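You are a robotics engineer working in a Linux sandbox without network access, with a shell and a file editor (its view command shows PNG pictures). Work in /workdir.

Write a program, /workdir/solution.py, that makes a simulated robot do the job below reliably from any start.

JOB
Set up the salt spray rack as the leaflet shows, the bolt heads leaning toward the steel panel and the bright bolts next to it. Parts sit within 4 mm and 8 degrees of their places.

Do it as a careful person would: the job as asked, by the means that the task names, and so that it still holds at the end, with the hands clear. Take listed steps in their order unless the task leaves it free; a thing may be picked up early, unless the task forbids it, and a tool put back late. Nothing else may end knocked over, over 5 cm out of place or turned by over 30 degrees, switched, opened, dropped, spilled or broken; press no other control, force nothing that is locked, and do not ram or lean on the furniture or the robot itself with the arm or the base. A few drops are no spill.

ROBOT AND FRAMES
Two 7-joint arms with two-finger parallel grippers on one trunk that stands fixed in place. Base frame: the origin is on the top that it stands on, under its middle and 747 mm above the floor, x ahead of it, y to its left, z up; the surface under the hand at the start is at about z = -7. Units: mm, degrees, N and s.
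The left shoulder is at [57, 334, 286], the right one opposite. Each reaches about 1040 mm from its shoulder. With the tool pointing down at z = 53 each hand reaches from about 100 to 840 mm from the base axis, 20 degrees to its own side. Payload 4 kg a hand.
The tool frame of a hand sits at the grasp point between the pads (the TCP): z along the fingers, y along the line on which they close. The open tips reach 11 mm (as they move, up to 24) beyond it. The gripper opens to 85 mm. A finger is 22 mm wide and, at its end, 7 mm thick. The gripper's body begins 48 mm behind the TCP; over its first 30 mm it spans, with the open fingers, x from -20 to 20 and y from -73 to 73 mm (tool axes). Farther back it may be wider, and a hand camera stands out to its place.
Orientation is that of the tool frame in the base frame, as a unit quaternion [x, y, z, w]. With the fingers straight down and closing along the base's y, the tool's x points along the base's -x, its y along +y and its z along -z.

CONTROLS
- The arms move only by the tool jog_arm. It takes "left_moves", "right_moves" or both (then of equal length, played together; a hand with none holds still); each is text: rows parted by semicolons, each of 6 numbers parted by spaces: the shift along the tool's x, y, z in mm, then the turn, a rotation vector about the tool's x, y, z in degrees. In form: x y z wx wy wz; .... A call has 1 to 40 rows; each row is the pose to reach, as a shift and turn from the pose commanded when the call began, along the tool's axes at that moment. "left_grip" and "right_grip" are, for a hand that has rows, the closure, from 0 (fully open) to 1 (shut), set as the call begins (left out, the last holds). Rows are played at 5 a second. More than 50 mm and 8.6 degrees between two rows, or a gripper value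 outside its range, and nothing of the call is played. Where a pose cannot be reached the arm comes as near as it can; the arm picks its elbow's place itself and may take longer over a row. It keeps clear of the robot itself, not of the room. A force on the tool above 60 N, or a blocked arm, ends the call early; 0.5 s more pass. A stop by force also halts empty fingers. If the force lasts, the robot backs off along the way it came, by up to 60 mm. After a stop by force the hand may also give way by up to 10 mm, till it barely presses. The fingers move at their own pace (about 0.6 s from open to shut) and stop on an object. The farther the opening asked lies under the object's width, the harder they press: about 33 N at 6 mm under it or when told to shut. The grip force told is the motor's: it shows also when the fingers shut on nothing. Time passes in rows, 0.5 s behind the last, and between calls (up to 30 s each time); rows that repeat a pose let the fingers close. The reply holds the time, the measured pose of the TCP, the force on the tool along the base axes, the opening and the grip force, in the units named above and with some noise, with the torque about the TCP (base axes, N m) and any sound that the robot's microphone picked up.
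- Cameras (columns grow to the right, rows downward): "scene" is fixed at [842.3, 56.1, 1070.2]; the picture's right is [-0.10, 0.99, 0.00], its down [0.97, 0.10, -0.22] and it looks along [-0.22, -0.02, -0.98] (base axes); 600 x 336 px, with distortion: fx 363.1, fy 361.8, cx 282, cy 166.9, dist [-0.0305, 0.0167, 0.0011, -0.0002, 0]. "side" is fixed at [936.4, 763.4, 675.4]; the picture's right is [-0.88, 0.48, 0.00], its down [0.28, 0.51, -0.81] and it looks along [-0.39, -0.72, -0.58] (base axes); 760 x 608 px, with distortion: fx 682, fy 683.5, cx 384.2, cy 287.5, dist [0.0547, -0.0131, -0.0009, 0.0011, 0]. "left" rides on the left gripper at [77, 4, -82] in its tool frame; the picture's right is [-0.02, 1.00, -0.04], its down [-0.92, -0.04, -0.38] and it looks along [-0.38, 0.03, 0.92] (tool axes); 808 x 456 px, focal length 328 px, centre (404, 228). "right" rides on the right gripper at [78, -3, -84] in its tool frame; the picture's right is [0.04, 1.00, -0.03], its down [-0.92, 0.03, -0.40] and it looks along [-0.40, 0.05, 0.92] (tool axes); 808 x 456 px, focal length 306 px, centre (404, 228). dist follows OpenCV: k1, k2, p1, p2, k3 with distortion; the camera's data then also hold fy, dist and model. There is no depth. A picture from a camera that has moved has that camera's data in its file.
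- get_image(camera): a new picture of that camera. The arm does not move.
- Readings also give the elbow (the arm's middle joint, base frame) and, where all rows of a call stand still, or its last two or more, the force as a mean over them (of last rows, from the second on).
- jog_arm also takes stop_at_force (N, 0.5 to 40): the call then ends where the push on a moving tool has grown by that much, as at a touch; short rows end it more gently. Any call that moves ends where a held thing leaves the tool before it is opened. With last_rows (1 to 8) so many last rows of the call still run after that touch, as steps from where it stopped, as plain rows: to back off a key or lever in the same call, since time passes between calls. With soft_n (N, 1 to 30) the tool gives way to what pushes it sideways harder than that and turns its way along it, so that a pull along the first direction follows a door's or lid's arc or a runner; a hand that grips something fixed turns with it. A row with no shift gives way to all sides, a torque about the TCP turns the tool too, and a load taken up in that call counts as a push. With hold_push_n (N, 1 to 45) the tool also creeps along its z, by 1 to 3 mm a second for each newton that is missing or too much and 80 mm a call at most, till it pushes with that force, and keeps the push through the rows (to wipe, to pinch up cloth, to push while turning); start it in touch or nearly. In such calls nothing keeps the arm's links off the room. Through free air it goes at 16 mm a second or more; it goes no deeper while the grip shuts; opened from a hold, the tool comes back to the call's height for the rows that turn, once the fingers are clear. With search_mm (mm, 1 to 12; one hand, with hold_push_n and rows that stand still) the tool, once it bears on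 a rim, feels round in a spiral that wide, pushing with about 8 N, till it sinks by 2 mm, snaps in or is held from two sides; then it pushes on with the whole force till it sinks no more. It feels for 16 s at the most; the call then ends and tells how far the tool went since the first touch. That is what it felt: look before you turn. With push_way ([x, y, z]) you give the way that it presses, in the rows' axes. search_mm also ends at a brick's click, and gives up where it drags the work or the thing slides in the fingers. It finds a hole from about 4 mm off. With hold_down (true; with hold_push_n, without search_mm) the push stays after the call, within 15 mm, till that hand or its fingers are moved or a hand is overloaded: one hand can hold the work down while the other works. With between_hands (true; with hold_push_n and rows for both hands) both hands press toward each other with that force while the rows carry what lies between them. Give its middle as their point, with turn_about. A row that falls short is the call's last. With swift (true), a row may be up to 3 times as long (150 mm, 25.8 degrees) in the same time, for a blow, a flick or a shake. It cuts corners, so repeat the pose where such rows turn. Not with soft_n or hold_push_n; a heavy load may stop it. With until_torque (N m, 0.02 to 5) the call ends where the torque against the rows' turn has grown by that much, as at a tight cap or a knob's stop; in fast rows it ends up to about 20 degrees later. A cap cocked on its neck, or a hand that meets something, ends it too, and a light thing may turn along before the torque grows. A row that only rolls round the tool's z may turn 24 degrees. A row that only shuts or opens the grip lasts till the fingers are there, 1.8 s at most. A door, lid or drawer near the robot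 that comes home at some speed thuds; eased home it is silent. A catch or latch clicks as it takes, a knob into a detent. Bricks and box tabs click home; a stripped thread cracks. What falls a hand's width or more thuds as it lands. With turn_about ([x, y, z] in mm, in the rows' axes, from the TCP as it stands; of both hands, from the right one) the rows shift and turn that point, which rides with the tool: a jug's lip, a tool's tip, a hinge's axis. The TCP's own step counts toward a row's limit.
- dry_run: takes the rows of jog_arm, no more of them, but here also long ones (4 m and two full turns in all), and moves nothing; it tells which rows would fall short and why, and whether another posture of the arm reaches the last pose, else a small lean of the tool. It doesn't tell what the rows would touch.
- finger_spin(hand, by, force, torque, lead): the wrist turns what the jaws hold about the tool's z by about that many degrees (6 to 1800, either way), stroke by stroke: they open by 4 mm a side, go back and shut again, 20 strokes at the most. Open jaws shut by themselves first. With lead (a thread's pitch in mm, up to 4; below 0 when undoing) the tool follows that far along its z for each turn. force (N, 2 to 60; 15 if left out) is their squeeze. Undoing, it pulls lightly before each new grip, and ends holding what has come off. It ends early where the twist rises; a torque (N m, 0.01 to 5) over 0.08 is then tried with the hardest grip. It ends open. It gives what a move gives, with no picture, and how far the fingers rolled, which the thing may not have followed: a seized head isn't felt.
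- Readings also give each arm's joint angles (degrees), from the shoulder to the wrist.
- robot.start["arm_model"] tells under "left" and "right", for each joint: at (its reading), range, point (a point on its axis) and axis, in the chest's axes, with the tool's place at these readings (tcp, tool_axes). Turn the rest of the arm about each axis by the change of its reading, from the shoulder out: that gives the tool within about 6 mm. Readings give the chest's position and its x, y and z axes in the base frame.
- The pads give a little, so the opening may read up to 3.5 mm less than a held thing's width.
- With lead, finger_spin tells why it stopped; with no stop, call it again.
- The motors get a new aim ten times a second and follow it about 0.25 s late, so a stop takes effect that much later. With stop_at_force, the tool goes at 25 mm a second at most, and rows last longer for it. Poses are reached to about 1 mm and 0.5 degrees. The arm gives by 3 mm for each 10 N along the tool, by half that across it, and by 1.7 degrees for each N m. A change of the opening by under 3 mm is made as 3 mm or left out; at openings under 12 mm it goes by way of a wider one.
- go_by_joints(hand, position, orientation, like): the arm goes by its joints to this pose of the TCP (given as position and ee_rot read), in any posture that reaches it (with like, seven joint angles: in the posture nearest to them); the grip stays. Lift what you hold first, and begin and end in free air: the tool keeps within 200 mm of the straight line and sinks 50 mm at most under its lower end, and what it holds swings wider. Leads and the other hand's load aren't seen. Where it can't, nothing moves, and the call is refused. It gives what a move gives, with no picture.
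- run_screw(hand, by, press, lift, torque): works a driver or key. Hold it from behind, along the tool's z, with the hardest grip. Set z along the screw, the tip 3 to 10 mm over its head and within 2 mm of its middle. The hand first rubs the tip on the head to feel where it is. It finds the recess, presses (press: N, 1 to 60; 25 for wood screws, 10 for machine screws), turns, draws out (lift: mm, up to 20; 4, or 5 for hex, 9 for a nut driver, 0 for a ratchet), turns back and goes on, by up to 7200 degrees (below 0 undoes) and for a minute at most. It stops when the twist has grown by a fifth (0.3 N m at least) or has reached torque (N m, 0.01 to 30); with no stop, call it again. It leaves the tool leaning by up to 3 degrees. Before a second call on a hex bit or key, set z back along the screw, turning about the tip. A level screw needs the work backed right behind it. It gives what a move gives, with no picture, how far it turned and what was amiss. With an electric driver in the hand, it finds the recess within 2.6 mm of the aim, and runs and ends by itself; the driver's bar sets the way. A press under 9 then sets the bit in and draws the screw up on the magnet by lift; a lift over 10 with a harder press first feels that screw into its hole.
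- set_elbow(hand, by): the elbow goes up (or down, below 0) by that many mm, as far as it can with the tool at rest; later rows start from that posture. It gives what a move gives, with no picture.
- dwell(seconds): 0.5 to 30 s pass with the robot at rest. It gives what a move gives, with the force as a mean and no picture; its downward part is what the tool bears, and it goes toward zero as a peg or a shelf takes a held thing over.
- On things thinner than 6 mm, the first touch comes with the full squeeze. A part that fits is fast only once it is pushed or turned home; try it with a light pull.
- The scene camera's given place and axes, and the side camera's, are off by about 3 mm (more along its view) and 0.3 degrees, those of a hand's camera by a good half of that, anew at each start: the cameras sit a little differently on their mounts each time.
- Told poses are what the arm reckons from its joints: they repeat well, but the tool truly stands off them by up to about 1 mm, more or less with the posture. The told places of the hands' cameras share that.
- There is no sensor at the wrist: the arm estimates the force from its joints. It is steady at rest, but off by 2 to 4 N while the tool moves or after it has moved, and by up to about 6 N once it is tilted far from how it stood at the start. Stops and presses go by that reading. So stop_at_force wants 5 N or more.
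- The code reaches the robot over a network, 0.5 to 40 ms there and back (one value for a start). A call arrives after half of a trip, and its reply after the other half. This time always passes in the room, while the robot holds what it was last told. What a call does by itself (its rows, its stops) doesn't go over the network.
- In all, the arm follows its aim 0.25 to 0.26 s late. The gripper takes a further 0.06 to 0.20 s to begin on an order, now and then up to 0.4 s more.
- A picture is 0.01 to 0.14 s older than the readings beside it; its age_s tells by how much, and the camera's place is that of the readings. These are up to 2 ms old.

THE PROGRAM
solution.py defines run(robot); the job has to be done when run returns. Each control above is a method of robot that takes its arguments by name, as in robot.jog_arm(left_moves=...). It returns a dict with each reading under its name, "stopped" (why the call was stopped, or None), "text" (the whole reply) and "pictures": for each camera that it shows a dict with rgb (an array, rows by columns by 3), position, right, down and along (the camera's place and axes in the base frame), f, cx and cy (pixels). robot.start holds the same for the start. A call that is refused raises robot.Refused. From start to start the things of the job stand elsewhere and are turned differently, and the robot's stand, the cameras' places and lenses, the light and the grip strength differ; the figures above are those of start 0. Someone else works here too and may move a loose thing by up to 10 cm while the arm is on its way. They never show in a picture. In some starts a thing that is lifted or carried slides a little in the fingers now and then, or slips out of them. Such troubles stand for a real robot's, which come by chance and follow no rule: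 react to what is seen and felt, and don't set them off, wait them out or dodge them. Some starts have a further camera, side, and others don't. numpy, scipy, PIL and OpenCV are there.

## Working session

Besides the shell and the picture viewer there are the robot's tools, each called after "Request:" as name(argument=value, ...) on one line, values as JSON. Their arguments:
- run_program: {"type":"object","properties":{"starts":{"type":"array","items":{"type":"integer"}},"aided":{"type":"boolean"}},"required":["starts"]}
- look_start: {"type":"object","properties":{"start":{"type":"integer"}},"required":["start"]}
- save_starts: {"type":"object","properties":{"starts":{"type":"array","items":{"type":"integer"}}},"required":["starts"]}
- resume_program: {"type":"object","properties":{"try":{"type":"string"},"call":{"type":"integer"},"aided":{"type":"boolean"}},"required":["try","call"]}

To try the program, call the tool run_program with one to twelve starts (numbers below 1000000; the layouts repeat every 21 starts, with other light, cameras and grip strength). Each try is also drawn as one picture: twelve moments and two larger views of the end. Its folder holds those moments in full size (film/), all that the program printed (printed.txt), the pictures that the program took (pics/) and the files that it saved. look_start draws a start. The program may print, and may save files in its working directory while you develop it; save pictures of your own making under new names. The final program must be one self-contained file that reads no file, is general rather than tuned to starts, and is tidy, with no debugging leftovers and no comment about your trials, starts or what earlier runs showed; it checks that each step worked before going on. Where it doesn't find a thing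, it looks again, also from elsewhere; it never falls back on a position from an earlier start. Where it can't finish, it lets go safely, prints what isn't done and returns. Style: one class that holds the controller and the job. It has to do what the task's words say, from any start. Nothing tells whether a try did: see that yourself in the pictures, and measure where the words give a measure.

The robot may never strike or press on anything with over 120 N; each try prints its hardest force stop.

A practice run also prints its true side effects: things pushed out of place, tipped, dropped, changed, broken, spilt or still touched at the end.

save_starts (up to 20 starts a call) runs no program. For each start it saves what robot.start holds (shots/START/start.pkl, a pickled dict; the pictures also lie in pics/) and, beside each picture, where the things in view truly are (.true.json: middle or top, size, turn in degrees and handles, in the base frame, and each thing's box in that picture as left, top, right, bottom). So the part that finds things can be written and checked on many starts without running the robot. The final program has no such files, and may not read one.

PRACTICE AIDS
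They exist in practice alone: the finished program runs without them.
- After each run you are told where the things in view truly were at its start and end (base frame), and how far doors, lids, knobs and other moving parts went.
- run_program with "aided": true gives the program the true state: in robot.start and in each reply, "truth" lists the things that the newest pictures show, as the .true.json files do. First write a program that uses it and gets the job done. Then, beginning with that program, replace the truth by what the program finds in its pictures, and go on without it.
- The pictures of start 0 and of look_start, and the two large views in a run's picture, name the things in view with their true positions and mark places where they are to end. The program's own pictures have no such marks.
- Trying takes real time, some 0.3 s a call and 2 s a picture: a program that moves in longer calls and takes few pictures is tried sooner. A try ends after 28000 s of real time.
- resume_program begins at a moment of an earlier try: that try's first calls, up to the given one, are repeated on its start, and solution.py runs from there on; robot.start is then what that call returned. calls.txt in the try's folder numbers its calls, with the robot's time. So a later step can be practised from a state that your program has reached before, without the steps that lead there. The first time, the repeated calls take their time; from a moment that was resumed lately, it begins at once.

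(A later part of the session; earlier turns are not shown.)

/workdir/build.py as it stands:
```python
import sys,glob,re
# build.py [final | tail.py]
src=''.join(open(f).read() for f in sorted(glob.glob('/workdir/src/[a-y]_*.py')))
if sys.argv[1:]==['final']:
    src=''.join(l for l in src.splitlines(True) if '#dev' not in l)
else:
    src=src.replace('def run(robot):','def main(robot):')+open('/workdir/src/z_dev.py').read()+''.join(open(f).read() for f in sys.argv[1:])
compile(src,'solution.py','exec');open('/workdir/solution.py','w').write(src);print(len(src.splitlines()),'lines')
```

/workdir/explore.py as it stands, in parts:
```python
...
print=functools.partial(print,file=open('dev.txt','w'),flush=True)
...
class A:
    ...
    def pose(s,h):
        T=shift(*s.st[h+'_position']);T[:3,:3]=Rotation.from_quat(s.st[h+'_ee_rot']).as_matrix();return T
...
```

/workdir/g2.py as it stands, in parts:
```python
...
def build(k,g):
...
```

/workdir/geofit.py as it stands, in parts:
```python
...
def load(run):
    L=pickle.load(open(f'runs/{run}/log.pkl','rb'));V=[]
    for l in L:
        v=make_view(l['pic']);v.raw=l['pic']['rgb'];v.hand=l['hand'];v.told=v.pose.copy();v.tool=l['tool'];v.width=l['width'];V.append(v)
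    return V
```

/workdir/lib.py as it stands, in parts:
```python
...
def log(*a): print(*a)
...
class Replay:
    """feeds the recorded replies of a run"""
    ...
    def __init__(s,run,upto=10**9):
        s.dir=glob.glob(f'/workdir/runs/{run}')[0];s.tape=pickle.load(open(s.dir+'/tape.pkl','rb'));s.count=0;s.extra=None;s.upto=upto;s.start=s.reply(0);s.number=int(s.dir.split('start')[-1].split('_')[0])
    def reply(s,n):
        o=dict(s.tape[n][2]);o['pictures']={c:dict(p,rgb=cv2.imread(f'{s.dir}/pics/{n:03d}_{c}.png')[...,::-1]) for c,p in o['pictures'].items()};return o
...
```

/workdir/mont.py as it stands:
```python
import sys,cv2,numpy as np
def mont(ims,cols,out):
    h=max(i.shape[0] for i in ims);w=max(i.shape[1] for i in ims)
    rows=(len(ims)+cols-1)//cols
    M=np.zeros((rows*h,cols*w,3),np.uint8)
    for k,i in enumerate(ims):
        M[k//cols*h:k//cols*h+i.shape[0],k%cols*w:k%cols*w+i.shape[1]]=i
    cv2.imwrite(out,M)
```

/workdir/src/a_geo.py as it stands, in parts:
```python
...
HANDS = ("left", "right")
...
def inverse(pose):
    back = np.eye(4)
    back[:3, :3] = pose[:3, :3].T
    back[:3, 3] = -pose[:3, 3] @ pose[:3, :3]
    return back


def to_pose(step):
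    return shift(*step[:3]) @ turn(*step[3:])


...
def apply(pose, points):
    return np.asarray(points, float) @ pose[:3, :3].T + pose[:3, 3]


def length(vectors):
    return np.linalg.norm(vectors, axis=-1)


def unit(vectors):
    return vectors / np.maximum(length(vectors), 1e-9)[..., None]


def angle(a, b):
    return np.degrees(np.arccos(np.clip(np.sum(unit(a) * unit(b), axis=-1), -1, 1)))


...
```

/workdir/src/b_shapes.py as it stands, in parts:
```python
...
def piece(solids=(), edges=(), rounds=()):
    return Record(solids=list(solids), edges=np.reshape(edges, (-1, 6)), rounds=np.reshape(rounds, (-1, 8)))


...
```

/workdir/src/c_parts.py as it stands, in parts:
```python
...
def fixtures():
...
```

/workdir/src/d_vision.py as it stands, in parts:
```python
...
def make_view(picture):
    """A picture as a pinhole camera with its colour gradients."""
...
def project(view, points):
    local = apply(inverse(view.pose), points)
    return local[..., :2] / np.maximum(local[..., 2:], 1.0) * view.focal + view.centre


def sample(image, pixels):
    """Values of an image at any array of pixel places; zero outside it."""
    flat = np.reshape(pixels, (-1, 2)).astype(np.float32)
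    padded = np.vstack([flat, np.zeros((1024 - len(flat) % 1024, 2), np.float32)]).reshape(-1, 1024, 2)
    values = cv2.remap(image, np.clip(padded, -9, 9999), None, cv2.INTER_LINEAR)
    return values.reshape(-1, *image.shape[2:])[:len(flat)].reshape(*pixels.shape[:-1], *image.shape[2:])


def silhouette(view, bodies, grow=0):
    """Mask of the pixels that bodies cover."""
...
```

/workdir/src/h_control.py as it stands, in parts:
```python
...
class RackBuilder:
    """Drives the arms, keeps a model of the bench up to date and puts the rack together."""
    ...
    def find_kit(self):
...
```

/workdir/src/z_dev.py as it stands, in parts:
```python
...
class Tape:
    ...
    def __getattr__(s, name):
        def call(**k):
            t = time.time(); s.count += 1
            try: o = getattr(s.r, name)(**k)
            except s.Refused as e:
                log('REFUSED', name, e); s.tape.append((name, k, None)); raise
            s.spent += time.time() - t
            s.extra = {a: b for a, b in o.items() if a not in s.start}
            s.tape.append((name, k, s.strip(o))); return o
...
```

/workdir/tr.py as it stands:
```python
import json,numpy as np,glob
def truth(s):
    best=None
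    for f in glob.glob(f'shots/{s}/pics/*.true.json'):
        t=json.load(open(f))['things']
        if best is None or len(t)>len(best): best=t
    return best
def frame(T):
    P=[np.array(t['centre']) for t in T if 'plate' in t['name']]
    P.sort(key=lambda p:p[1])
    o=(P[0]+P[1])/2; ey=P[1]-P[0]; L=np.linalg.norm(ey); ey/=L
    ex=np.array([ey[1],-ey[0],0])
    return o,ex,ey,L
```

Request:
run_program(starts=[0,2,10,13,15,18,20])

```text
start 0: the program ran to its end; ended at 25 s after 20 calls; force stops 0; side effects: none; picture: runs/007_start0/film.png
truly, at the start (base frame, mm): notched side plate middle [463.0, -125.0, 45.0], turned 88.0 degrees; sloping specimen bar middle [612.0, -42.0, 17.0], turned -88.0 degrees; bright specimen bolt middle [598.0, -266.0, 28.0], turned 88.0 degrees; bright specimen bolt middle [679.0, 358.0, 25.0], turned 25.0 degrees; bright specimen bolt middle [616.0, 330.0, 28.0], turned 157.0 degrees; fog measuring tube middle [555.0, -146.0, 47.0], turned -85.0 degrees; fog funnel middle [406.0, -262.0, 50.0], turned 164.0 degrees; notched side plate middle [475.0, 276.0, 45.0], turned 88.0 degrees; sloping specimen bar middle [630.0, 178.0, 17.0], turned 88.0 degrees; black specimen bolt middle [601.0, -187.0, 28.0], turned -80.0 degrees; black specimen bolt middle [580.0, -239.0, 25.0], turned -98.0 degrees; black specimen bolt middle [577.0, 439.0, 25.0], turned 133.0 degrees; fog measuring tube middle [474.0, 326.0, 47.0], turned -116.0 degrees; fog funnel middle [363.0, 392.0, 21.0], turned 118.0 degrees; steel reference panel middle [568.0, 264.0, 42.0], turned 88.0 degrees; salt spray rack leaflet middle [224.0, 78.0, 126.0], turned 82.0 degrees
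truly, at the end (base frame, mm): notched side plate middle [463.0, -125.0, 45.0], turned 88.0 degrees; sloping specimen bar middle [612.0, -42.0, 17.0], turned -88.0 degrees; bright specimen bolt middle [598.0, -266.0, 28.0], turned 88.0 degrees; bright specimen bolt middle [679.0, 358.0, 25.0], turned 25.0 degrees; bright specimen bolt middle [616.0, 330.0, 28.0], turned 157.0 degrees; fog measuring tube middle [555.0, -146.0, 47.0], turned -85.0 degrees; fog funnel middle [406.0, -262.0, 50.0], turned 164.0 degrees; notched side plate middle [475.0, 276.0, 45.0], turned 88.0 degrees; sloping specimen bar middle [630.0, 178.0, 17.0], turned 88.0 degrees; black specimen bolt middle [601.0, -187.0, 28.0], turned -80.0 degrees; black specimen bolt middle [580.0, -239.0, 25.0], turned -98.0 degrees; black specimen bolt middle [577.0, 439.0, 25.0], turned 133.0 degrees; fog measuring tube middle [474.0, 326.0, 47.0], turned -116.0 degrees; fog funnel middle [363.0, 392.0, 21.0], turned 118.0 degrees; steel reference panel middle [568.0, 264.0, 42.0], turned 88.0 degrees; spray rack base middle [491.0, 75.0, 20.0], turned 88.0 degrees

start 2: the program ran to its end; ended at 27 s after 20 calls; force stops 0; side effects: none; picture: runs/007_start2/film.png
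truly, at the start (base frame, mm): notched side plate middle [582.0, -203.0, 55.0], turned 142.0 degrees; sloping specimen bar middle [610.0, -8.0, 25.0], turned 142.0 degrees; bright specimen bolt middle [246.0, 304.0, 34.0], turned 93.0 degrees; bright specimen bolt middle [758.0, -151.0, 37.0], turned -29.0 degrees; bright specimen bolt middle [290.0, 220.0, 37.0], turned -164.0 degrees; fog measuring tube middle [642.0, -135.0, 58.0], turned -26.0 degrees; fog funnel middle [665.0, -358.0, 61.0], turned -8.0 degrees; notched side plate middle [245.0, 64.0, 55.0], turned 142.0 degrees; sloping specimen bar middle [429.0, 135.0, 25.0], turned 142.0 degrees; black specimen bolt middle [725.0, -125.0, 37.0], turned 1.0 degrees; black specimen bolt middle [791.0, -178.0, 37.0], turned -111.0 degrees; black specimen bolt middle [188.0, 298.0, 34.0], turned -32.0 degrees; fog measuring tube middle [183.0, 259.0, 58.0], turned 84.0 degrees; fog funnel middle [112.0, 125.0, 61.0], turned 50.0 degrees; steel reference panel middle [316.0, 137.0, 52.0], turned 142.0 degrees; salt spray rack leaflet middle [263.0, -268.0, 132.0], turned 137.0 degrees
truly, at the end (base frame, mm): notched side plate middle [582.0, -203.0, 55.0], turned 142.0 degrees; sloping specimen bar middle [610.0, -8.0, 25.0], turned 142.0 degrees; bright specimen bolt middle [246.0, 304.0, 34.0], turned 93.0 degrees; bright specimen bolt middle [758.0, -151.0, 37.0], turned -29.0 degrees; bright specimen bolt middle [290.0, 220.0, 37.0], turned -164.0 degrees; fog measuring tube middle [642.0, -135.0, 58.0], turned -26.0 degrees; fog funnel middle [665.0, -358.0, 61.0], turned -8.0 degrees; notched side plate middle [245.0, 64.0, 55.0], turned 142.0 degrees; sloping specimen bar middle [429.0, 135.0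, 25.0], turned 142.0 degrees; black specimen bolt middle [725.0, -125.0, 37.0], turned 1.0 degrees; black specimen bolt middle [791.0, -178.0, 37.0], turned -111.0 degrees; black specimen bolt middle [188.0, 298.0, 34.0], turned -32.0 degrees; fog measuring tube middle [183.0, 259.0, 58.0], turned 84.0 degrees; fog funnel middle [112.0, 125.0, 61.0], turned 50.0 degrees; steel reference panel middle [316.0, 137.0, 52.0], turned 142.0 degrees; orange cloth middle [-129.0, 162.0, 17.0], its own corners [[-125.0, 39.0, 20.0], [-167.0, 131.0, 3.0], [-97.0, 254.0, 0.0], [-116.0, 114.0, 41.0]], 23% lying open

start 10: the program ran to its end; ended at 25 s after 20 calls; force stops 0; side effects: none; picture: runs/007_start10/film.png
truly, at the start (base frame, mm): notched side plate middle [434.0, -133.0, 51.0], turned 93.0 degrees; sloping specimen bar middle [655.0, -9.0, 9.0], turned 93.0 degrees; bright specimen bolt middle [519.0, 317.0, 31.0], turned -53.0 degrees; bright specimen bolt middle [507.0, 416.0, 31.0], turned 168.0 degrees; bright specimen bolt middle [600.0, -171.0, 31.0], turned 101.0 degrees; fog measuring tube middle [540.0, -143.0, 54.0], turned -117.0 degrees; fog funnel middle [420.0, -286.0, 57.0], turned -28.0 degrees; notched side plate middle [415.0, 276.0, 51.0], turned 93.0 degrees; sloping specimen bar middle [581.0, 188.0, 22.0], turned 93.0 degrees; black specimen bolt middle [582.0, -226.0, 34.0], turned -31.0 degrees; black specimen bolt middle [606.0, 409.0, 31.0], turned 110.0 degrees; black specimen bolt middle [566.0, -317.0, 31.0], turned 130.0 degrees; fog measuring tube middle [273.0, 379.0, 13.0], turned -88.0 degrees; fog funnel middle [421.0, 455.0, 57.0], turned -14.0 degrees; steel reference panel middle [511.0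, 271.0, 48.0], turned 93.0 degrees; spray rack base middle [447.0, 72.0, 26.0], turned 93.0 degrees
truly, at the end (base frame, mm): notched side plate middle [434.0, -133.0, 51.0], turned 93.0 degrees; sloping specimen bar middle [655.0, -9.0, 9.0], turned 93.0 degrees; bright specimen bolt middle [519.0, 317.0, 31.0], turned -53.0 degrees; bright specimen bolt middle [507.0, 416.0, 31.0], turned 168.0 degrees; bright specimen bolt middle [600.0, -171.0, 31.0], turned 101.0 degrees; fog measuring tube middle [540.0, -143.0, 54.0], turned -117.0 degrees; fog funnel middle [420.0, -286.0, 57.0], turned -28.0 degrees; notched side plate middle [415.0, 276.0, 51.0], turned 93.0 degrees; sloping specimen bar middle [581.0, 188.0, 22.0], turned 93.0 degrees; black specimen bolt middle [582.0, -226.0, 34.0], turned -31.0 degrees; black specimen bolt middle [606.0, 409.0, 31.0], turned 110.0 degrees; black specimen bolt middle [566.0, -317.0, 31.0], turned 130.0 degrees; fog measuring tube middle [273.0, 379.0, 13.0], turned -88.0 degrees; fog funnel middle [421.0, 455.0, 57.0], turned -14.0 degrees; steel reference panel middle [511.0, 271.0, 48.0], turned 93.0 degrees; salt spray rack leaflet middle [187.0, -18.0, 131.0], turned 95.0 degrees

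start 13: the program ran to its end; ended at 26 s after 20 calls; force stops 0; side effects: none; picture: runs/007_start13/film.png
truly, at the start (base frame, mm): notched side plate middle [605.0, -217.0, 44.0], turned 135.0 degrees; sloping specimen bar middle [656.0, -15.0, 12.0], turned -58.0 degrees; bright specimen bolt middle [783.0, -236.0, 24.0], turned -19.0 degrees; bright specimen bolt middle [329.0, 223.0, 24.0], turned 158.0 degrees; bright specimen bolt middle [373.0, 277.0, 24.0], turned -87.0 degrees; fog measuring tube middle [700.0, -204.0, 47.0], turned 145.0 degrees; fog funnel middle [654.0, -387.0, 42.0], turned 112.0 degrees; notched side plate middle [316.0, 74.0, 44.0], turned 135.0 degrees; sloping specimen bar middle [489.0, 113.0, 16.0], turned 134.0 degrees; black specimen bolt middle [778.0, -187.0, 27.0], turned -7.0 degrees; black specimen bolt middle [790.0, -135.0, 24.0], turned 75.0 degrees; black specimen bolt middle [397.0, 283.0, 24.0], turned 134.0 degrees; fog measuring tube middle [256.0, 370.0, 6.0], turned 46.0 degrees; fog funnel middle [132.0, 90.0, 20.0], turned -5.0 degrees; steel reference panel middle [391.0, 135.0, 41.0], turned 135.0 degrees; salt spray rack leaflet middle [292.0, -244.0, 124.0], turned 128.0 degrees
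truly, at the end (base frame, mm): notched side plate middle [605.0, -217.0, 44.0], turned 135.0 degrees; sloping specimen bar middle [656.0, -15.0, 12.0], turned -58.0 degrees; bright specimen bolt middle [783.0, -236.0, 24.0], turned -19.0 degrees; bright specimen bolt middle [329.0, 223.0, 24.0], turned 158.0 degrees; bright specimen bolt middle [373.0, 277.0, 24.0], turned -87.0 degrees; fog measuring tube middle [700.0, -204.0, 47.0], turned 145.0 degrees; fog funnel middle [654.0, -387.0, 42.0], turned 112.0 degrees; notched side plate middle [316.0, 74.0, 44.0], turned 135.0 degrees; sloping specimen bar middle [489.0, 113.0, 16.0], turned 134.0 degrees; black specimen bolt middle [778.0, -187.0, 27.0], turned -7.0 degrees; black specimen bolt middle [790.0, -135.0, 24.0], turned 75.0 degrees; black specimen bolt middle [397.0, 283.0, 24.0], turned 134.0 degrees; fog measuring tube middle [256.0, 370.0, 6.0], turned 46.0 degrees; fog funnel middle [132.0, 90.0, 20.0], turned -5.0 degrees; steel reference panel middle [391.0, 135.0, 41.0], turned 135.0 degrees; orange cloth middle [-55.0, 219.0, 9.0], its own corners [[-65.0, 96.0, 12.0], [-96.0, 193.0, -5.0], [-12.0, 307.0, -7.0], [-47.0, 169.0, 33.0]], 23% lying open

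start 15: the program ran to its end; ended at 33 s after 22 calls; force stops 0; side effects: none; picture: runs/007_start15/film.png
truly, at the start (base frame, mm): notched side plate middle [216.0, -117.0, 50.0], turned 49.0 degrees; sloping specimen bar middle [401.0, -231.0, 11.0], turned 46.0 degrees; bright specimen bolt middle [218.0, -294.0, 31.0], turned -178.0 degrees; bright specimen bolt middle [242.0, -271.0, 31.0], turned 49.0 degrees; bright specimen bolt middle [646.0, 170.0, 33.0], turned -16.0 degrees; fog measuring tube middle [194.0, -201.0, 53.0], turned -80.0 degrees; fog funnel middle [70.0, -155.0, 48.0], turned 70.0 degrees; notched side plate middle [476.0, 187.0, 50.0], turned 49.0 degrees; sloping specimen bar middle [536.0, 13.0, 22.0], turned -131.0 degrees; black specimen bolt middle [594.0, 149.0, 31.0], turned -7.0 degrees; black specimen bolt middle [286.0, -219.0, 31.0], turned 96.0 degrees; black specimen bolt middle [733.0, 215.0, 31.0], turned 133.0 degrees; fog measuring tube middle [613.0, 372.0, 45.0], turned -46.0 degrees; fog funnel middle [561.0, 279.0, 59.0], turned -62.0 degrees; steel reference panel middle [542.0, 119.0, 47.0], turned 49.0 degrees; salt spray rack leaflet middle [236.0, 256.0, 131.0], turned 54.0 degrees
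truly, at the end (base frame, mm): notched side plate middle [216.0, -117.0, 50.0], turned 49.0 degrees; sloping specimen bar middle [401.0, -231.0, 11.0], turned 46.0 degrees; bright specimen bolt middle [218.0, -294.0, 31.0], turned -178.0 degrees; bright specimen bolt middle [242.0, -271.0, 31.0], turned 49.0 degrees; bright specimen bolt middle [646.0, 170.0, 33.0], turned -16.0 degrees; fog measuring tube middle [194.0, -201.0, 53.0], turned -80.0 degrees; fog funnel middle [70.0, -155.0, 48.0], turned 70.0 degrees; notched side plate middle [476.0, 187.0, 50.0], turned 49.0 degrees; sloping specimen bar middle [536.0, 13.0, 22.0], turned -131.0 degrees; black specimen bolt middle [594.0, 149.0, 31.0], turned -7.0 degrees; black specimen bolt middle [286.0, -219.0, 31.0], turned 96.0 degrees; black specimen bolt middle [733.0, 215.0, 31.0], turned 133.0 degrees; fog measuring tube middle [613.0, 372.0, 45.0], turned -46.0 degrees; fog funnel middle [561.0, 279.0, 59.0], turned -62.0 degrees; steel reference panel middle [542.0, 119.0, 47.0], turned 49.0 degrees; salt spray rack leaflet middle [236.0, 256.0, 131.0], turned 54.0 degrees

start 18: the program ran to its end; ended at 38 s after 23 calls; force stops 0; side effects: none; picture: runs/007_start18/film.png
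truly, at the start (base frame, mm): notched side plate middle [416.0, -121.0, 52.0], turned 92.0 degrees; sloping specimen bar middle [645.0, -12.0, 11.0], turned -101.0 degrees; bright specimen bolt middle [550.0, -263.0, 32.0], turned 1.0 degrees; bright specimen bolt middle [592.0, 515.0, 32.0], turned 93.0 degrees; bright specimen bolt middle [603.0, -190.0, 32.0], turned -28.0 degrees; fog measuring tube middle [451.0, -176.0, 55.0], turned 60.0 degrees; fog funnel middle [362.0, -275.0, 58.0], turned -69.0 degrees; notched side plate middle [399.0, 305.0, 52.0], turned 92.0 degrees; sloping specimen bar middle [571.0, 213.0, 23.0], turned 92.0 degrees; black specimen bolt middle [570.0, 350.0, 32.0], turned -114.0 degrees; black specimen bolt middle [653.0, 410.0, 5.0], turned 86.0 degrees; black specimen bolt middle [568.0, -219.0, 35.0], turned -108.0 degrees; fog measuring tube middle [516.0, 498.0, 55.0], turned 93.0 degrees; fog funnel middle [332.0, 415.0, 58.0], turned -111.0 degrees; steel reference panel middle [499.0, 299.0, 49.0], turned 92.0 degrees; spray rack base middle [431.0, 93.0, 26.0], turned 92.0 degrees
truly, at the end (base frame, mm): notched side plate middle [416.0, -121.0, 52.0], turned 92.0 degrees; sloping specimen bar middle [645.0, -12.0, 11.0], turned -101.0 degrees; bright specimen bolt middle [550.0, -263.0, 32.0], turned 1.0 degrees; bright specimen bolt middle [592.0, 515.0, 32.0], turned 93.0 degrees; bright specimen bolt middle [603.0, -190.0, 32.0], turned -28.0 degrees; fog measuring tube middle [451.0, -176.0, 55.0], turned 60.0 degrees; fog funnel middle [362.0, -275.0, 58.0], turned -69.0 degrees; notched side plate middle [399.0, 305.0, 52.0], turned 92.0 degrees; sloping specimen bar middle [571.0, 213.0, 23.0], turned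 92.0 degrees; black specimen bolt middle [570.0, 350.0, 32.0], turned -114.0 degrees; black specimen bolt middle [653.0, 410.0, 5.0], turned 86.0 degrees; black specimen bolt middle [568.0, -219.0, 35.0], turned -108.0 degrees; fog measuring tube middle [516.0, 498.0, 55.0], turned 93.0 degrees; fog funnel middle [332.0, 415.0, 58.0], turned -111.0 degrees; steel reference panel middle [499.0, 299.0, 49.0], turned 92.0 degrees; salt spray rack leaflet middle [167.0, 17.0, 130.0], turned 89.0 degrees

start 20: the program ran to its end; ended at 26 s after 20 calls; force stops 0; side effects: none; picture: runs/007_start20/film.png
truly, at the start (base frame, mm): notched side plate middle [573.0, -191.0, 49.0], turned 133.0 degrees; sloping specimen bar middle [661.0, 56.0, 8.0], turned -21.0 degrees; bright specimen bolt middle [780.0, -194.0, 31.0], turned -44.0 degrees; bright specimen bolt middle [719.0, -67.0, 28.0], turned 118.0 degrees; bright specimen bolt middle [318.0, 292.0, 31.0], turned 28.0 degrees; fog measuring tube middle [650.0, -149.0, 52.0], turned -48.0 degrees; fog funnel middle [637.0, -321.0, 55.0], turned -31.0 degrees; notched side plate middle [282.0, 116.0, 49.0], turned 133.0 degrees; sloping specimen bar middle [471.0, 160.0, 19.0], turned 133.0 degrees; black specimen bolt middle [404.0, 320.0, 21.0], turned 134.0 degrees; black specimen bolt middle [751.0, -164.0, 31.0], turned -100.0 degrees; black specimen bolt middle [273.0, 378.0, 28.0], turned 52.0 degrees; fog measuring tube middle [334.0, 348.0, 52.0], turned 90.0 degrees; fog funnel middle [99.0, 219.0, 28.0], turned 87.0 degrees; steel reference panel middle [361.0, 177.0, 46.0], turned 133.0 degrees; salt spray rack leaflet middle [242.0, -206.0, 127.0], turned 128.0 degrees
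truly, at the end (base frame, mm): notched side plate middle [573.0, -191.0, 49.0], turned 133.0 degrees; sloping specimen bar middle [661.0, 56.0, 8.0], turned -21.0 degrees; bright specimen bolt middle [780.0, -194.0, 31.0], turned -44.0 degrees; bright specimen bolt middle [719.0, -67.0, 28.0], turned 118.0 degrees; bright specimen bolt middle [318.0, 292.0, 31.0], turned 28.0 degrees; fog measuring tube middle [650.0, -149.0, 52.0], turned -48.0 degrees; fog funnel middle [637.0, -321.0, 55.0], turned -31.0 degrees; notched side plate middle [282.0, 116.0, 49.0], turned 133.0 degrees; sloping specimen bar middle [471.0, 160.0, 19.0], turned 133.0 degrees; black specimen bolt middle [404.0, 320.0, 21.0], turned 134.0 degrees; black specimen bolt middle [751.0, -164.0, 31.0], turned -100.0 degrees; black specimen bolt middle [273.0, 378.0, 28.0], turned 52.0 degrees; fog measuring tube middle [334.0, 348.0, 52.0], turned 90.0 degrees; fog funnel middle [99.0, 219.0, 28.0], turned 87.0 degrees; steel reference panel middle [361.0, 177.0, 46.0], turned 133.0 degrees; orange cloth middle [-78.0, 268.0, 12.0], its own corners [[-91.0, 145.0, 15.0], [-120.0, 242.0, -2.0], [-33.0, 354.0, -4.0], [-72.0, 218.0, 36.0]], 23% lying open
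```

```bash
cd /workdir && grep -h -E "^kit|calls|SHORT" runs/007_*/dev.txt | cut -c1-210; grep '#' runs/007_start13/dev.txt | sed 's/d \[.*j6/j6/' | cut -c1-80; python3 -c "
import cv2,glob
from mont import mont
fs=sorted(glob.glob('runs/007_start13/pics/*.png'))[2:]
mont([cv2.resize(cv2.imread(f),(539,304),interpolation=cv2.INTER_AREA) for f in fs],3,'v/a.png')"
```

```text
kit [473.81  75.08  -0.88  -0.08   0.    -1.62] 0.934 [array([ 0.28, -1.98, -0.72, -0.06,  0.08,  0.2 ]), array([-0.49, -2.31, -2.01,  0.  , -0.03, -0.11])]
kit [473.75  74.72   0.24  -0.08  -0.06  -1.71] 0.932 [array([ 0.29, -2.03, -0.74, -0.01, -0.04,  0.3 ]), array([-0.45, -2.24, -2.16,  0.01,  0.01, -0.04])]
calls 20 real 28.411 in robot 25.912
kit [429.18  71.56   6.33  -0.03  -0.     2.68] 0.951 [array([-0.55, -0.19,  2.74, -0.01, -0.01,  0.26]), array([ 0.48, -2.32, -0.89,  0.26, -0.08,  0.01])]
kit [428.79  71.69   6.21  -0.02   0.14   2.73] 0.951 [array([-0.51, -0.17,  2.67, -0.02,  0.09,  0.21]), array([ 0.48, -2.3 , -0.84,  0.23, -0.06, -0.01])]
calls 20 real 29.503 in robot 26.959
kit [464.11 -69.    -2.33  -0.11   0.04  44.92] 0.957 [array([-1.28,  0.04,  0.38,  0.04, -0.13, -0.09]), array([-0.34, -0.53,  1.13, -0.1 ,  0.1 , -0.05])]
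kit [463.88 -68.73  -1.49  -0.07   0.02  44.93] 0.956 [array([-1.18, -0.07,  0.36,  0.05, -0.13, -0.13]), array([-0.25, -0.51,  1.13, -0.17,  0.06, -0.04])]
calls 20 real 31.265 in robot 28.729
kit [349.07  32.52   5.45   0.06   0.18 -40.68] 0.932 [array([-1.91, -0.38,  1.31, -0.04, -0.  ,  0.1 ]), array([-2.05, -2.36,  1.88, -0.14,  0.  , -0.09])]
kit [349.26  31.77   5.66  -0.04  -0.05 -40.61] 0.931 [array([-1.87, -0.42,  1.27,  0.09, -0.05,  0.01]), array([-2.12, -2.29,  1.85, -0.14, -0.13, -0.16])]
calls 22 real 35.788 in robot 33.376
kit [412.2   92.42   6.11  -0.03   0.01   2.25] 0.99 [array([-1.84, -0.23,  1.71, -0.05,  0.01, -0.04]), array([-2.14, -1.6 ,  0.48,  0.12, -0.07, -0.12])]
kit [412.03  92.65   5.77   0.04   0.03   2.24] 0.99 [array([-1.83, -0.17,  1.64, -0.11,  0.03, -0.03]), array([-2.1 , -1.63,  0.54,  0.03, -0.08, -0.12])]
calls 23 real 39.045 in robot 36.487
kit [417.35 -65.83   6.93  -0.03  -0.03  51.58] 1.001 [array([ 0.19,  0.14, -2.16, -0.01,  0.05, -0.03]), array([-2.16, -0.64,  4.53, -0.08,  0.11,  0.08])]
kit [416.97 -66.02   7.03  -0.04   0.    51.58] 1.0 [array([ 0.18,  0.05, -2.17,  0.01,  0.05, -0.02]), array([-2.16, -0.64,  4.51, -0.02,  0.18,  0.07])]
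calls 20 real 30.401 in robot 27.97
kit [431.2  -34.44   2.08  -0.08   0.13  43.47] 0.983 [array([ 1.18, -0.53,  0.36, -0.02, -0.05, -0.05]), array([-1.51, -0.83,  0.69, -0.01,  0.06,  0.03])]
kit [431.64 -34.68   2.14  -0.09   0.    43.54] 0.983 [array([ 1.15, -0.66,  0.39, -0.03, -0.14, -0.13]), array([-1.55, -0.88,  0.65,  0.05, -0.05, -0.04])]
calls 20 real 29.975 in robot 27.511
      #1 l n7 j6 67/66 j7 104/110 sw 24 sp 559    {"left joints allow a turn abo
      #3 l n9 j6 64/65 j7 102/98 sw 11 sp 454    {"left joints allow a turn abou
      #5 l n11 j6 84/84 j7 104/105 sw 17 sp 551    {"left joints allow a turn ab
      #7 l n10 j6 61/60 j7 108/95 sw 4 sp 351    {"left joints allow a turn abou
      #9 l n8 j6 62/70 j7 60/6 sw -34 sp 351    {"left joints allow a turn about
      #11 r n12 j6 63/62 j7 93/105 sw 30 sp 561    {"right joints allow a turn a
      #13 r n12 j6 60/60 j7 46/48 sw 19 sp 633    {"right joints allow a turn ab
      #15 r n11 j6 63/65 j7 38/44 sw 27 sp 640    {"right joints allow a turn ab
      #17 r n6 j6 73/73 j7 34/33 sw 16 sp 632    {"right joints allow a turn abo
      #19 r n8 j6 70/75 j7 1/-5 sw 4 sp 600    {"right joints allow a turn about
```

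View /workdir/v/a.png

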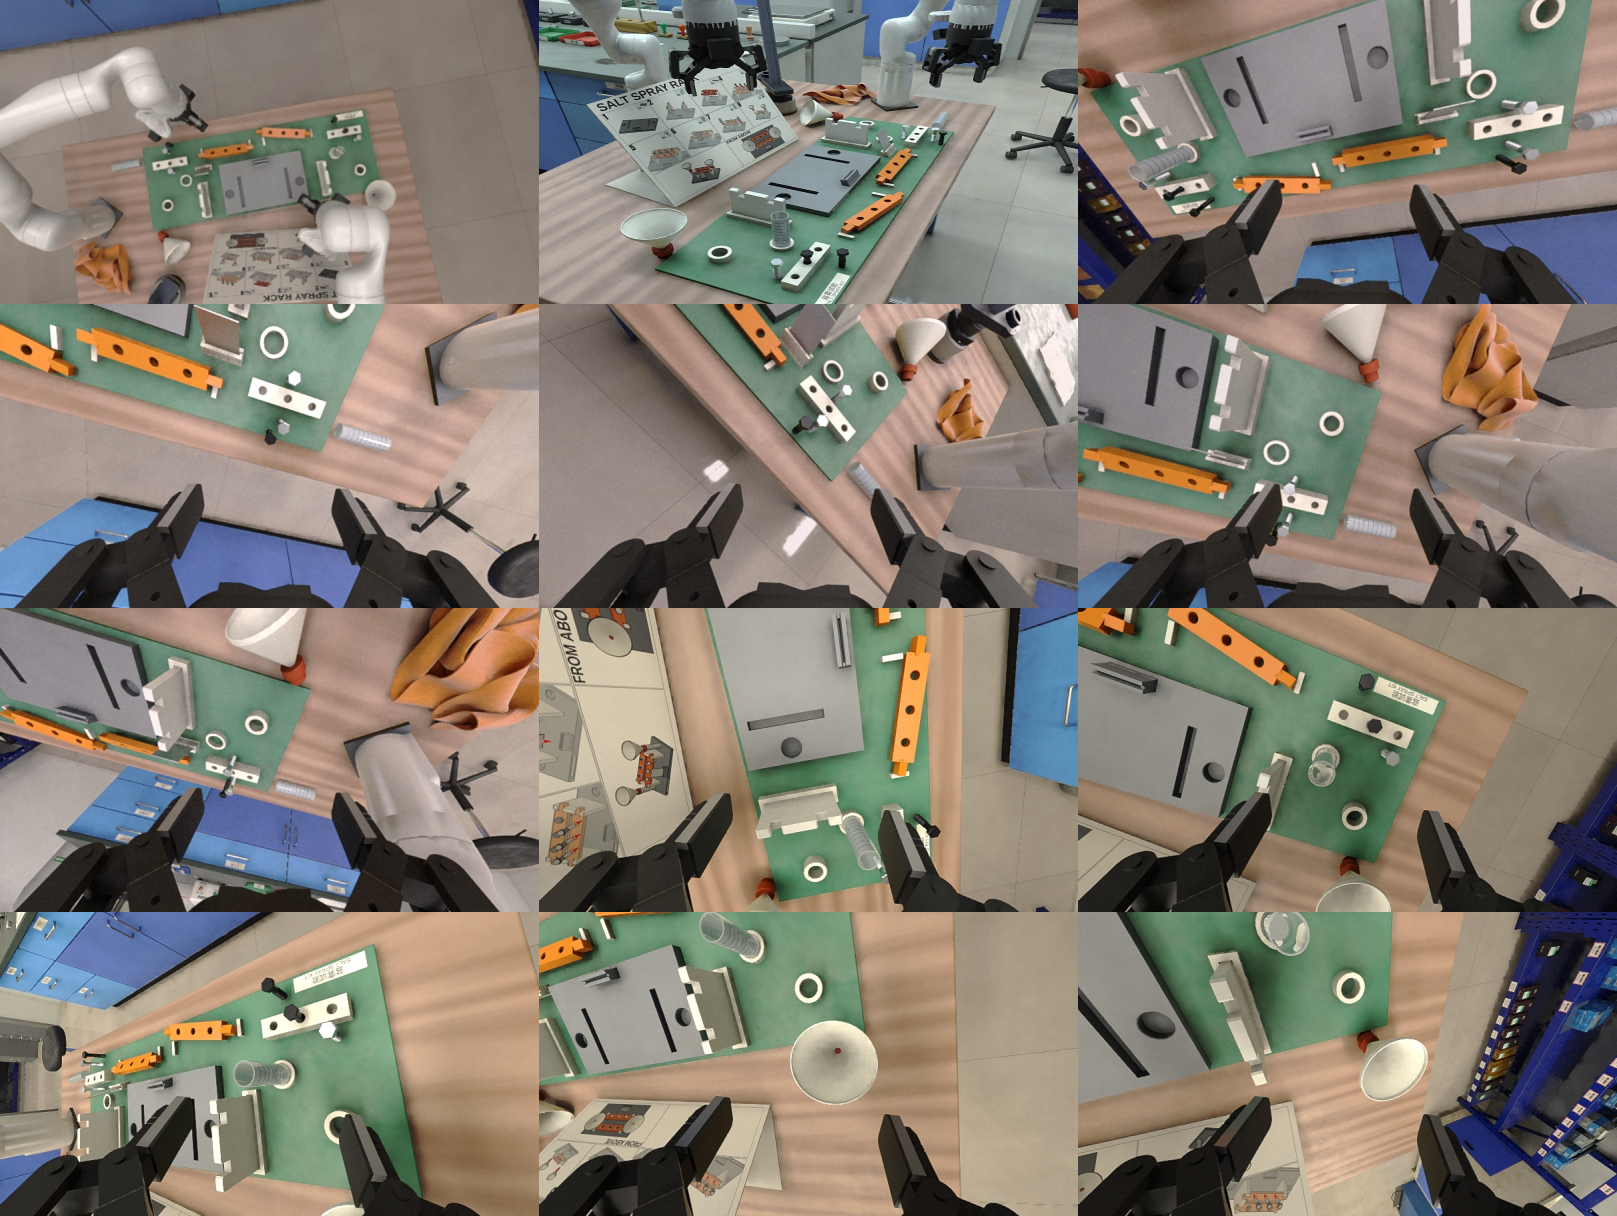

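```bash
cd /workdir
sed -i "s/s.extra = {a: b for a, b in o.items() if a not in s.start}/s.extra = {a: b for a, b in o.items() if a not in s.start and 'allow' not in a}/" src/z_dev.py
cat > t2.py <<'EOF'
from lib import *
for st in (0,2,10,13,15,18,20):
    r=Replay(f'007_start{st}');b=RackBuilder(r);import lib;lib.log=lambda*a:0
    V=b.find_kit()
    pickle.dump((b.kit,b.scale,V),open(f'/tmp/sv{st}.pkl','wb'))
    fx=b.fixtures[0][0];white=[(piece([s for i,s in enumerate(fx.solids) if i>1]),b.kit)]
    rows={}
    for v in V:
        L=np.log(v.rgb+4);C=np.dstack([L[...,0]-L[...,1],L[...,2]-L[...,1],L[...,1]])
        def med(P):
            px=project(v,P);k=sample(v.clear,px)>0
            return np.median(sample(C,px)[k],0) if k.sum()>=min(20,len(P)) else np.full(3,np.nan)
        g=lambda x0,x1,y0,y1,z:apply(b.kit,np.array([(x,y,z) for x in np.linspace(x0,x1,12) for y in np.linspace(y0,y1,30)])*b.scale)
        m=silhouette(v,white)&(v.clear>0)
        row=[med(g(-70,210,-410,410,0)),med(g(-60,80,-140,140,18)),np.median(C[m],0),med(np.vstack([g(-110,-90,-440,440,-8),g(230,245,-440,440,-8)]))]
        for nm in('bar','black','bright','tube'):
            row.append(np.nanmedian([med(np.array(t['centre'])+np.random.randn(30,3)*(3 if nm!='bar' else 6)+Z*(15 if nm[1] in 'lr' else 0)) for t in tr.truth(st) if nm in t['name']],0))
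        rows.setdefault(v.camera,[]).append(np.concatenate(row))
    for c in HANDS:
        R=np.array(rows[c]);M=np.nanmedian(R,0).reshape(-1,3);print(st,c[0],'base',M[1],'sd',np.nanstd(R,0)[:6].round(2),'rel',' '.join(f'{n}({a:.2f} {b_:.2f} {c_:.1f})' for n,(a,b_,c_) in zip(('mat','white','wood','bar','blk','brt','tube'),np.delete(M,1,0)-M[1])))
EOF
python3 -W ignore t2.py
```

```text
[ WARN:0@1.192] global loadsave.cpp:275 findDecoder imread_('/workdir/runs/007_start0/pics/004_left.png'): can't open/read file: check file path/integrity
Traceback (most recent call last):
  File "/workdir/t2.py", line 4, in <module>
    V=b.find_kit()
  File "/workdir/src/h_control.py", line 182, in find_kit
    views += self.survey()
             ~~~~~~~~~~~^^
  File "/workdir/src/h_control.py", line 173, in survey
    own += [self.look(chosen)] if chosen else []
            ~~~~~~~~~^^^^^^^^
  File "/workdir/src/h_control.py", line 117, in look
    view = self.take_view(hand)
  File "/workdir/src/h_control.py", line 102, in take_view
    view = make_view(picture or self.robot.get_image(camera=camera)["pictures"][camera])
                                ~~~~~~~~~~~~~~~~~~~~^^^^^^^^^^^^^^^
  File "/workdir/lib.py", line 38, in call
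    return s.reply(s.count)
           ~~~~~~~^^^^^^^^^
  File "/workdir/lib.py", line 33, in reply
    o=dict(s.tape[n][2]);o['pictures']={c:dict(p,rgb=cv2.imread(f'{s.dir}/pics/{n:03d}_{c}.png')[...,::-1]) for c,p in o['pictures'].items()};return o
                                                     ~~~~~~~~~~~~~~~~~~~~~~~~~~~~~~~~~~~~~~~~~~~^^^^^^^^^^
TypeError: 'NoneType' object is not subscriptable
```

```bash
cd /workdir && ls runs/007_start0/pics | grep png | tr '\n' ' '; head -8 runs/007_start0/calls.txt | cut -c1-100; python3 - <<'EOF'
s=open('lib.py').read()
s=s.replace("s.start=s.reply(0);","s.files=sorted(glob.glob(s.dir+'/pics/*.png'),key=lambda f:int(os.path.basename(f).split('_')[0]))[len(s.tape[0][2]['pictures']):];s.file=dict(zip([i for i,t in enumerate(s.tape) if i and t[2] and t[2]['pictures']],s.files));s.start=s.reply(0);")
s=s.replace("cv2.imread(f'{s.dir}/pics/{n:03d}_{c}.png')","cv2.imread(s.file[n] if n else f'{s.dir}/pics/000_{c}.png')")
open('lib.py','w').write(s)
EOF
python3 -W ignore t2.py
```

```text
000_left.png 000_right.png 000_scene.png 000_side.png 002_left.png 005_left.png 007_left.png 009_left.png 012_left.png 014_right.png 016_right.png 019_right.png 021_right.png 023_right.png 1 3.6 s jog_arm
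2 3.6 s get_image
3 6.0 s jog_arm
4 6.0 s get_image
5 8.8 s jog_arm
6 8.8 s get_image
7 10.8 s jog_arm
8 10.8 s get_image
0 l base [-0.07 -0.02  5.14] sd [0.11 0.01 0.03 0.   0.   0.02] rel mat(-0.18 -0.16 -0.1) white(0.01 -0.09 -0.0) wood(0.25 -0.31 -0.0) bar(0.58 -0.84 -0.3) blk(0.01 -0.03 -1.0) brt(-0.01 -0.04 0.0) tube(-0.05 -0.02 -0.2)
0 r base [ 0.01 -0.01  5.05] sd [0.11 0.01 0.06 0.   0.   0.03] rel mat(-0.20 -0.16 -0.1) white(0.01 -0.09 -0.0) wood(0.24 -0.26 0.1) bar(0.55 -0.56 -0.4) blk(0.02 -0.02 -1.1) brt(-0.01 -0.02 0.0) tube(-0.04 -0.03 0.1)
2 l base [-0.11  0.02  5.04] sd [0.11 0.05 0.08 0.   0.   0.01] rel mat(-0.12 -0.14 -0.2) white(0.03 -0.10 -0.0) wood(0.29 -0.12 0.0) bar(0.59 -0.92 -0.3) blk(0.04 -0.09 -0.1) brt(-0.01 -0.03 -0.2) tube(-0.23 -0.16 -0.2)
2 r base [ 0.   -0.    4.89] sd [0.12 0.04 0.04 0.   0.   0.02] rel mat(-0.05 -0.14 -0.2) white(0.02 -0.09 -0.0) wood(0.26 -0.14 0.0) bar(0.49 -0.79 -0.3) blk(-0.34 -0.24 -0.3) brt(-0.18 -0.12 -0.1) tube(-0.03 -0.03 -0.1)
10 l base [-0.02 -0.07  5.  ] sd [0.1  0.01 0.04 0.   0.   0.  ] rel mat(-0.14 -0.16 -0.0) white(0.02 -0.08 0.1) wood(0.16 -0.41 -0.0) bar(0.58 -0.87 -0.2) blk(0.02 -0.07 -1.4) brt(-0.01 -0.01 0.2) tube(-0.02 0.00 0.3)
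10 r base [0.05 0.09 4.76] sd [0.09 0.03 0.05 0.   0.   0.02] rel mat(-0.18 -0.18 -0.0) white(0.01 -0.09 0.1) wood(0.16 -0.39 -0.1) bar(0.60 -0.70 -0.3) blk(0.02 0.00 -1.4) brt(-0.03 -0.03 0.0) tube(-0.04 -0.01 0.0)
13 l base [0.03 0.03 4.98] sd [0.09 0.01 0.04 0.   0.   0.04] rel mat(-0.11 -0.15 -0.0) white(0.01 -0.09 0.0) wood(0.17 -0.14 0.0) bar(0.46 -0.96 -0.1) blk(0.02 0.01 -1.1) brt(-0.02 -0.03 0.3) tube(-0.02 -0.00 0.2)
13 r base [ 0.01 -0.05  5.06] sd [0.1  0.02 0.08 0.   0.   0.09] rel mat(-0.07 -0.17 -0.1) white(0.01 -0.09 -0.1) wood(0.18 -0.15 -0.1) bar(0.50 -0.86 -0.2) blk(0.02 -0.03 -1.2) brt(-0.01 -0.04 -0.1) tube(-0.03 -0.03 -0.1)
15 l base [ 0.03 -0.03  4.95] sd [0.1  0.03 0.06 0.   0.   0.05] rel mat(-0.13 -0.16 -0.1) white(0.03 -0.10 -0.1) wood(0.21 -0.46 0.1) bar(0.52 -0.66 -0.2) blk(0.04 -0.00 -1.3) brt(-0.01 -0.02 0.1) tube(0.01 -0.04 -0.2)
15 r base [-0.06 -0.03  5.09] sd [0.12 0.01 0.04 0.   0.   0.02] rel mat(-0.24 -0.17 -0.1) white(0.02 -0.12 -0.1) wood(0.20 -0.54 0.1) bar(0.51 -0.80 -0.2) blk(0.03 -0.01 -0.8) brt(-0.01 -0.04 -0.2) tube(-0.03 -0.01 0.0)
18 l base [ 0.11 -0.02  5.01] sd [0.11 0.02 0.05 0.   0.   0.01] rel mat(-0.16 -0.16 -0.1) white(-0.00 -0.10 0.0) wood(0.17 -0.20 -0.1) bar(0.53 -0.65 -0.2) blk(0.08 -0.13 -0.9) brt(-0.03 -0.03 0.1) tube(-0.04 -0.04 -0.1)
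18 r base [-0.    0.05  5.03] sd [0.11 0.02 0.05 0.   0.   0.01] rel mat(-0.12 -0.14 -0.1) white(0.01 -0.09 -0.1) wood(0.16 -0.19 -0.1) bar(0.55 -0.52 -0.4) blk(0.03 -0.01 -1.2) brt(-0.01 -0.04 0.1) tube(-0.04 -0.04 -0.1)
20 l base [-0.07 -0.04  4.95] sd [0.09 0.02 0.03 0.   0.   0.03] rel mat(-0.18 -0.13 -0.1) white(0.02 -0.08 0.1) wood(0.13 -0.34 0.2) bar(0.51 -0.68 -0.3) blk(0.03 -0.05 -1.3) brt(-0.01 -0.02 0.2) tube(-0.02 -0.02 0.0)
20 r base [-0.   -0.03  4.78] sd [0.13 0.04 0.07 0.   0.   0.03] rel mat(-0.03 -0.12 -0.1) white(0.01 -0.10 -0.1) wood(0.12 -0.39 0.2) bar(0.54 -0.84 -0.3) blk(0.03 -0.11 -1.5) brt(-0.02 -0.07 -0.1) tube(-0.03 -0.01 0.1)
```

```bash
cd /workdir && cat > t3.py <<'EOF'
from lib import *
K,s,V=pickle.load(open('/tmp/sv13.pkl','rb'))
g=np.stack(np.meshgrid(np.arange(160,230,.25),np.arange(-430,-300,.25),[0],indexing='ij'),-1)[:,:,0]
ims=[sample(V[10].rgb,project(V[10],apply(K,g*s)))[...,::-1].astype(np.uint8)]
for st,c in((13,[256,370,6]),(10,[273,379,13])):
    K,s,V=pickle.load(open(f'/tmp/sv{st}.pkl','rb'));r=Replay(f'007_start{st}')
    for v in V[5:9]:
        p=project(v,np.array(c,float));im=cv2.imread(r.file[v.number])
        if sample(v.clear,p[None])[0] and len(ims)<6: ims.append(cv2.resize(cv2.getRectSubPix(im,(130,130),tuple(p)),None,fx=3,fy=3,interpolation=cv2.INTER_CUBIC))
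mont(ims,3,'v/a.png')
# ring positions along a standing tube
L=pickle.load(open('runs/005_start8/log.pkl','rb'));R=pickle.load(open('R.pkl','rb'))[1];s,O,he,dv=R
L=[l for l in L if l['width']>80]
for k,p in O:
  if k=='tube':
    for l,d in zip(L,dv):
        v=make_view(l['pic']);v.pose=v.pose@he[l['hand']]@to_pose(d);e=apply(inverse(p),v.pose[:3,3])
        if length(e)>260 or angle(e-[0,0,80],Z)<35: continue
        z=np.arange(0,100,.25);P=apply(p,(z[:,None]*Z+15*unit(e*[1,1,0]))*s);px=project(v,P)
        if not sample(v.clear,px).all() or px[:,1].max()>280: continue
        I=sample(l['pic']['rgb'].astype(np.float32),px).mean(1);D=cv2.GaussianBlur(I[None],(0,0),12)[0]-cv2.GaussianBlur(I[None],(0,0),1.5)[0]
        i=np.flatnonzero((D[1:-1]>D[:-2])&(D[1:-1]>D[2:])&(D[1:-1]>7))+1;print(z[i],D[i].round())
EOF
python3 -W ignore t3.py | head -8
```

```text
[ 5.5  12.75 21.5  31.25 40.5  50.   59.5  69.   78.5  87.75 98.25] [ 9. 23. 28. 43. 40. 40. 43. 44. 43. 48.  7.]
[ 3.5  13.25 22.5  32.   41.25 50.5  60.   69.5  79.   88.25] [ 9. 31. 21. 23. 21. 14. 20. 38. 35. 35.]
[ 7.25 32.75 51.   60.   69.25 78.75 88.5 ] [ 8.  9. 31. 31. 24. 22. 36.]
```

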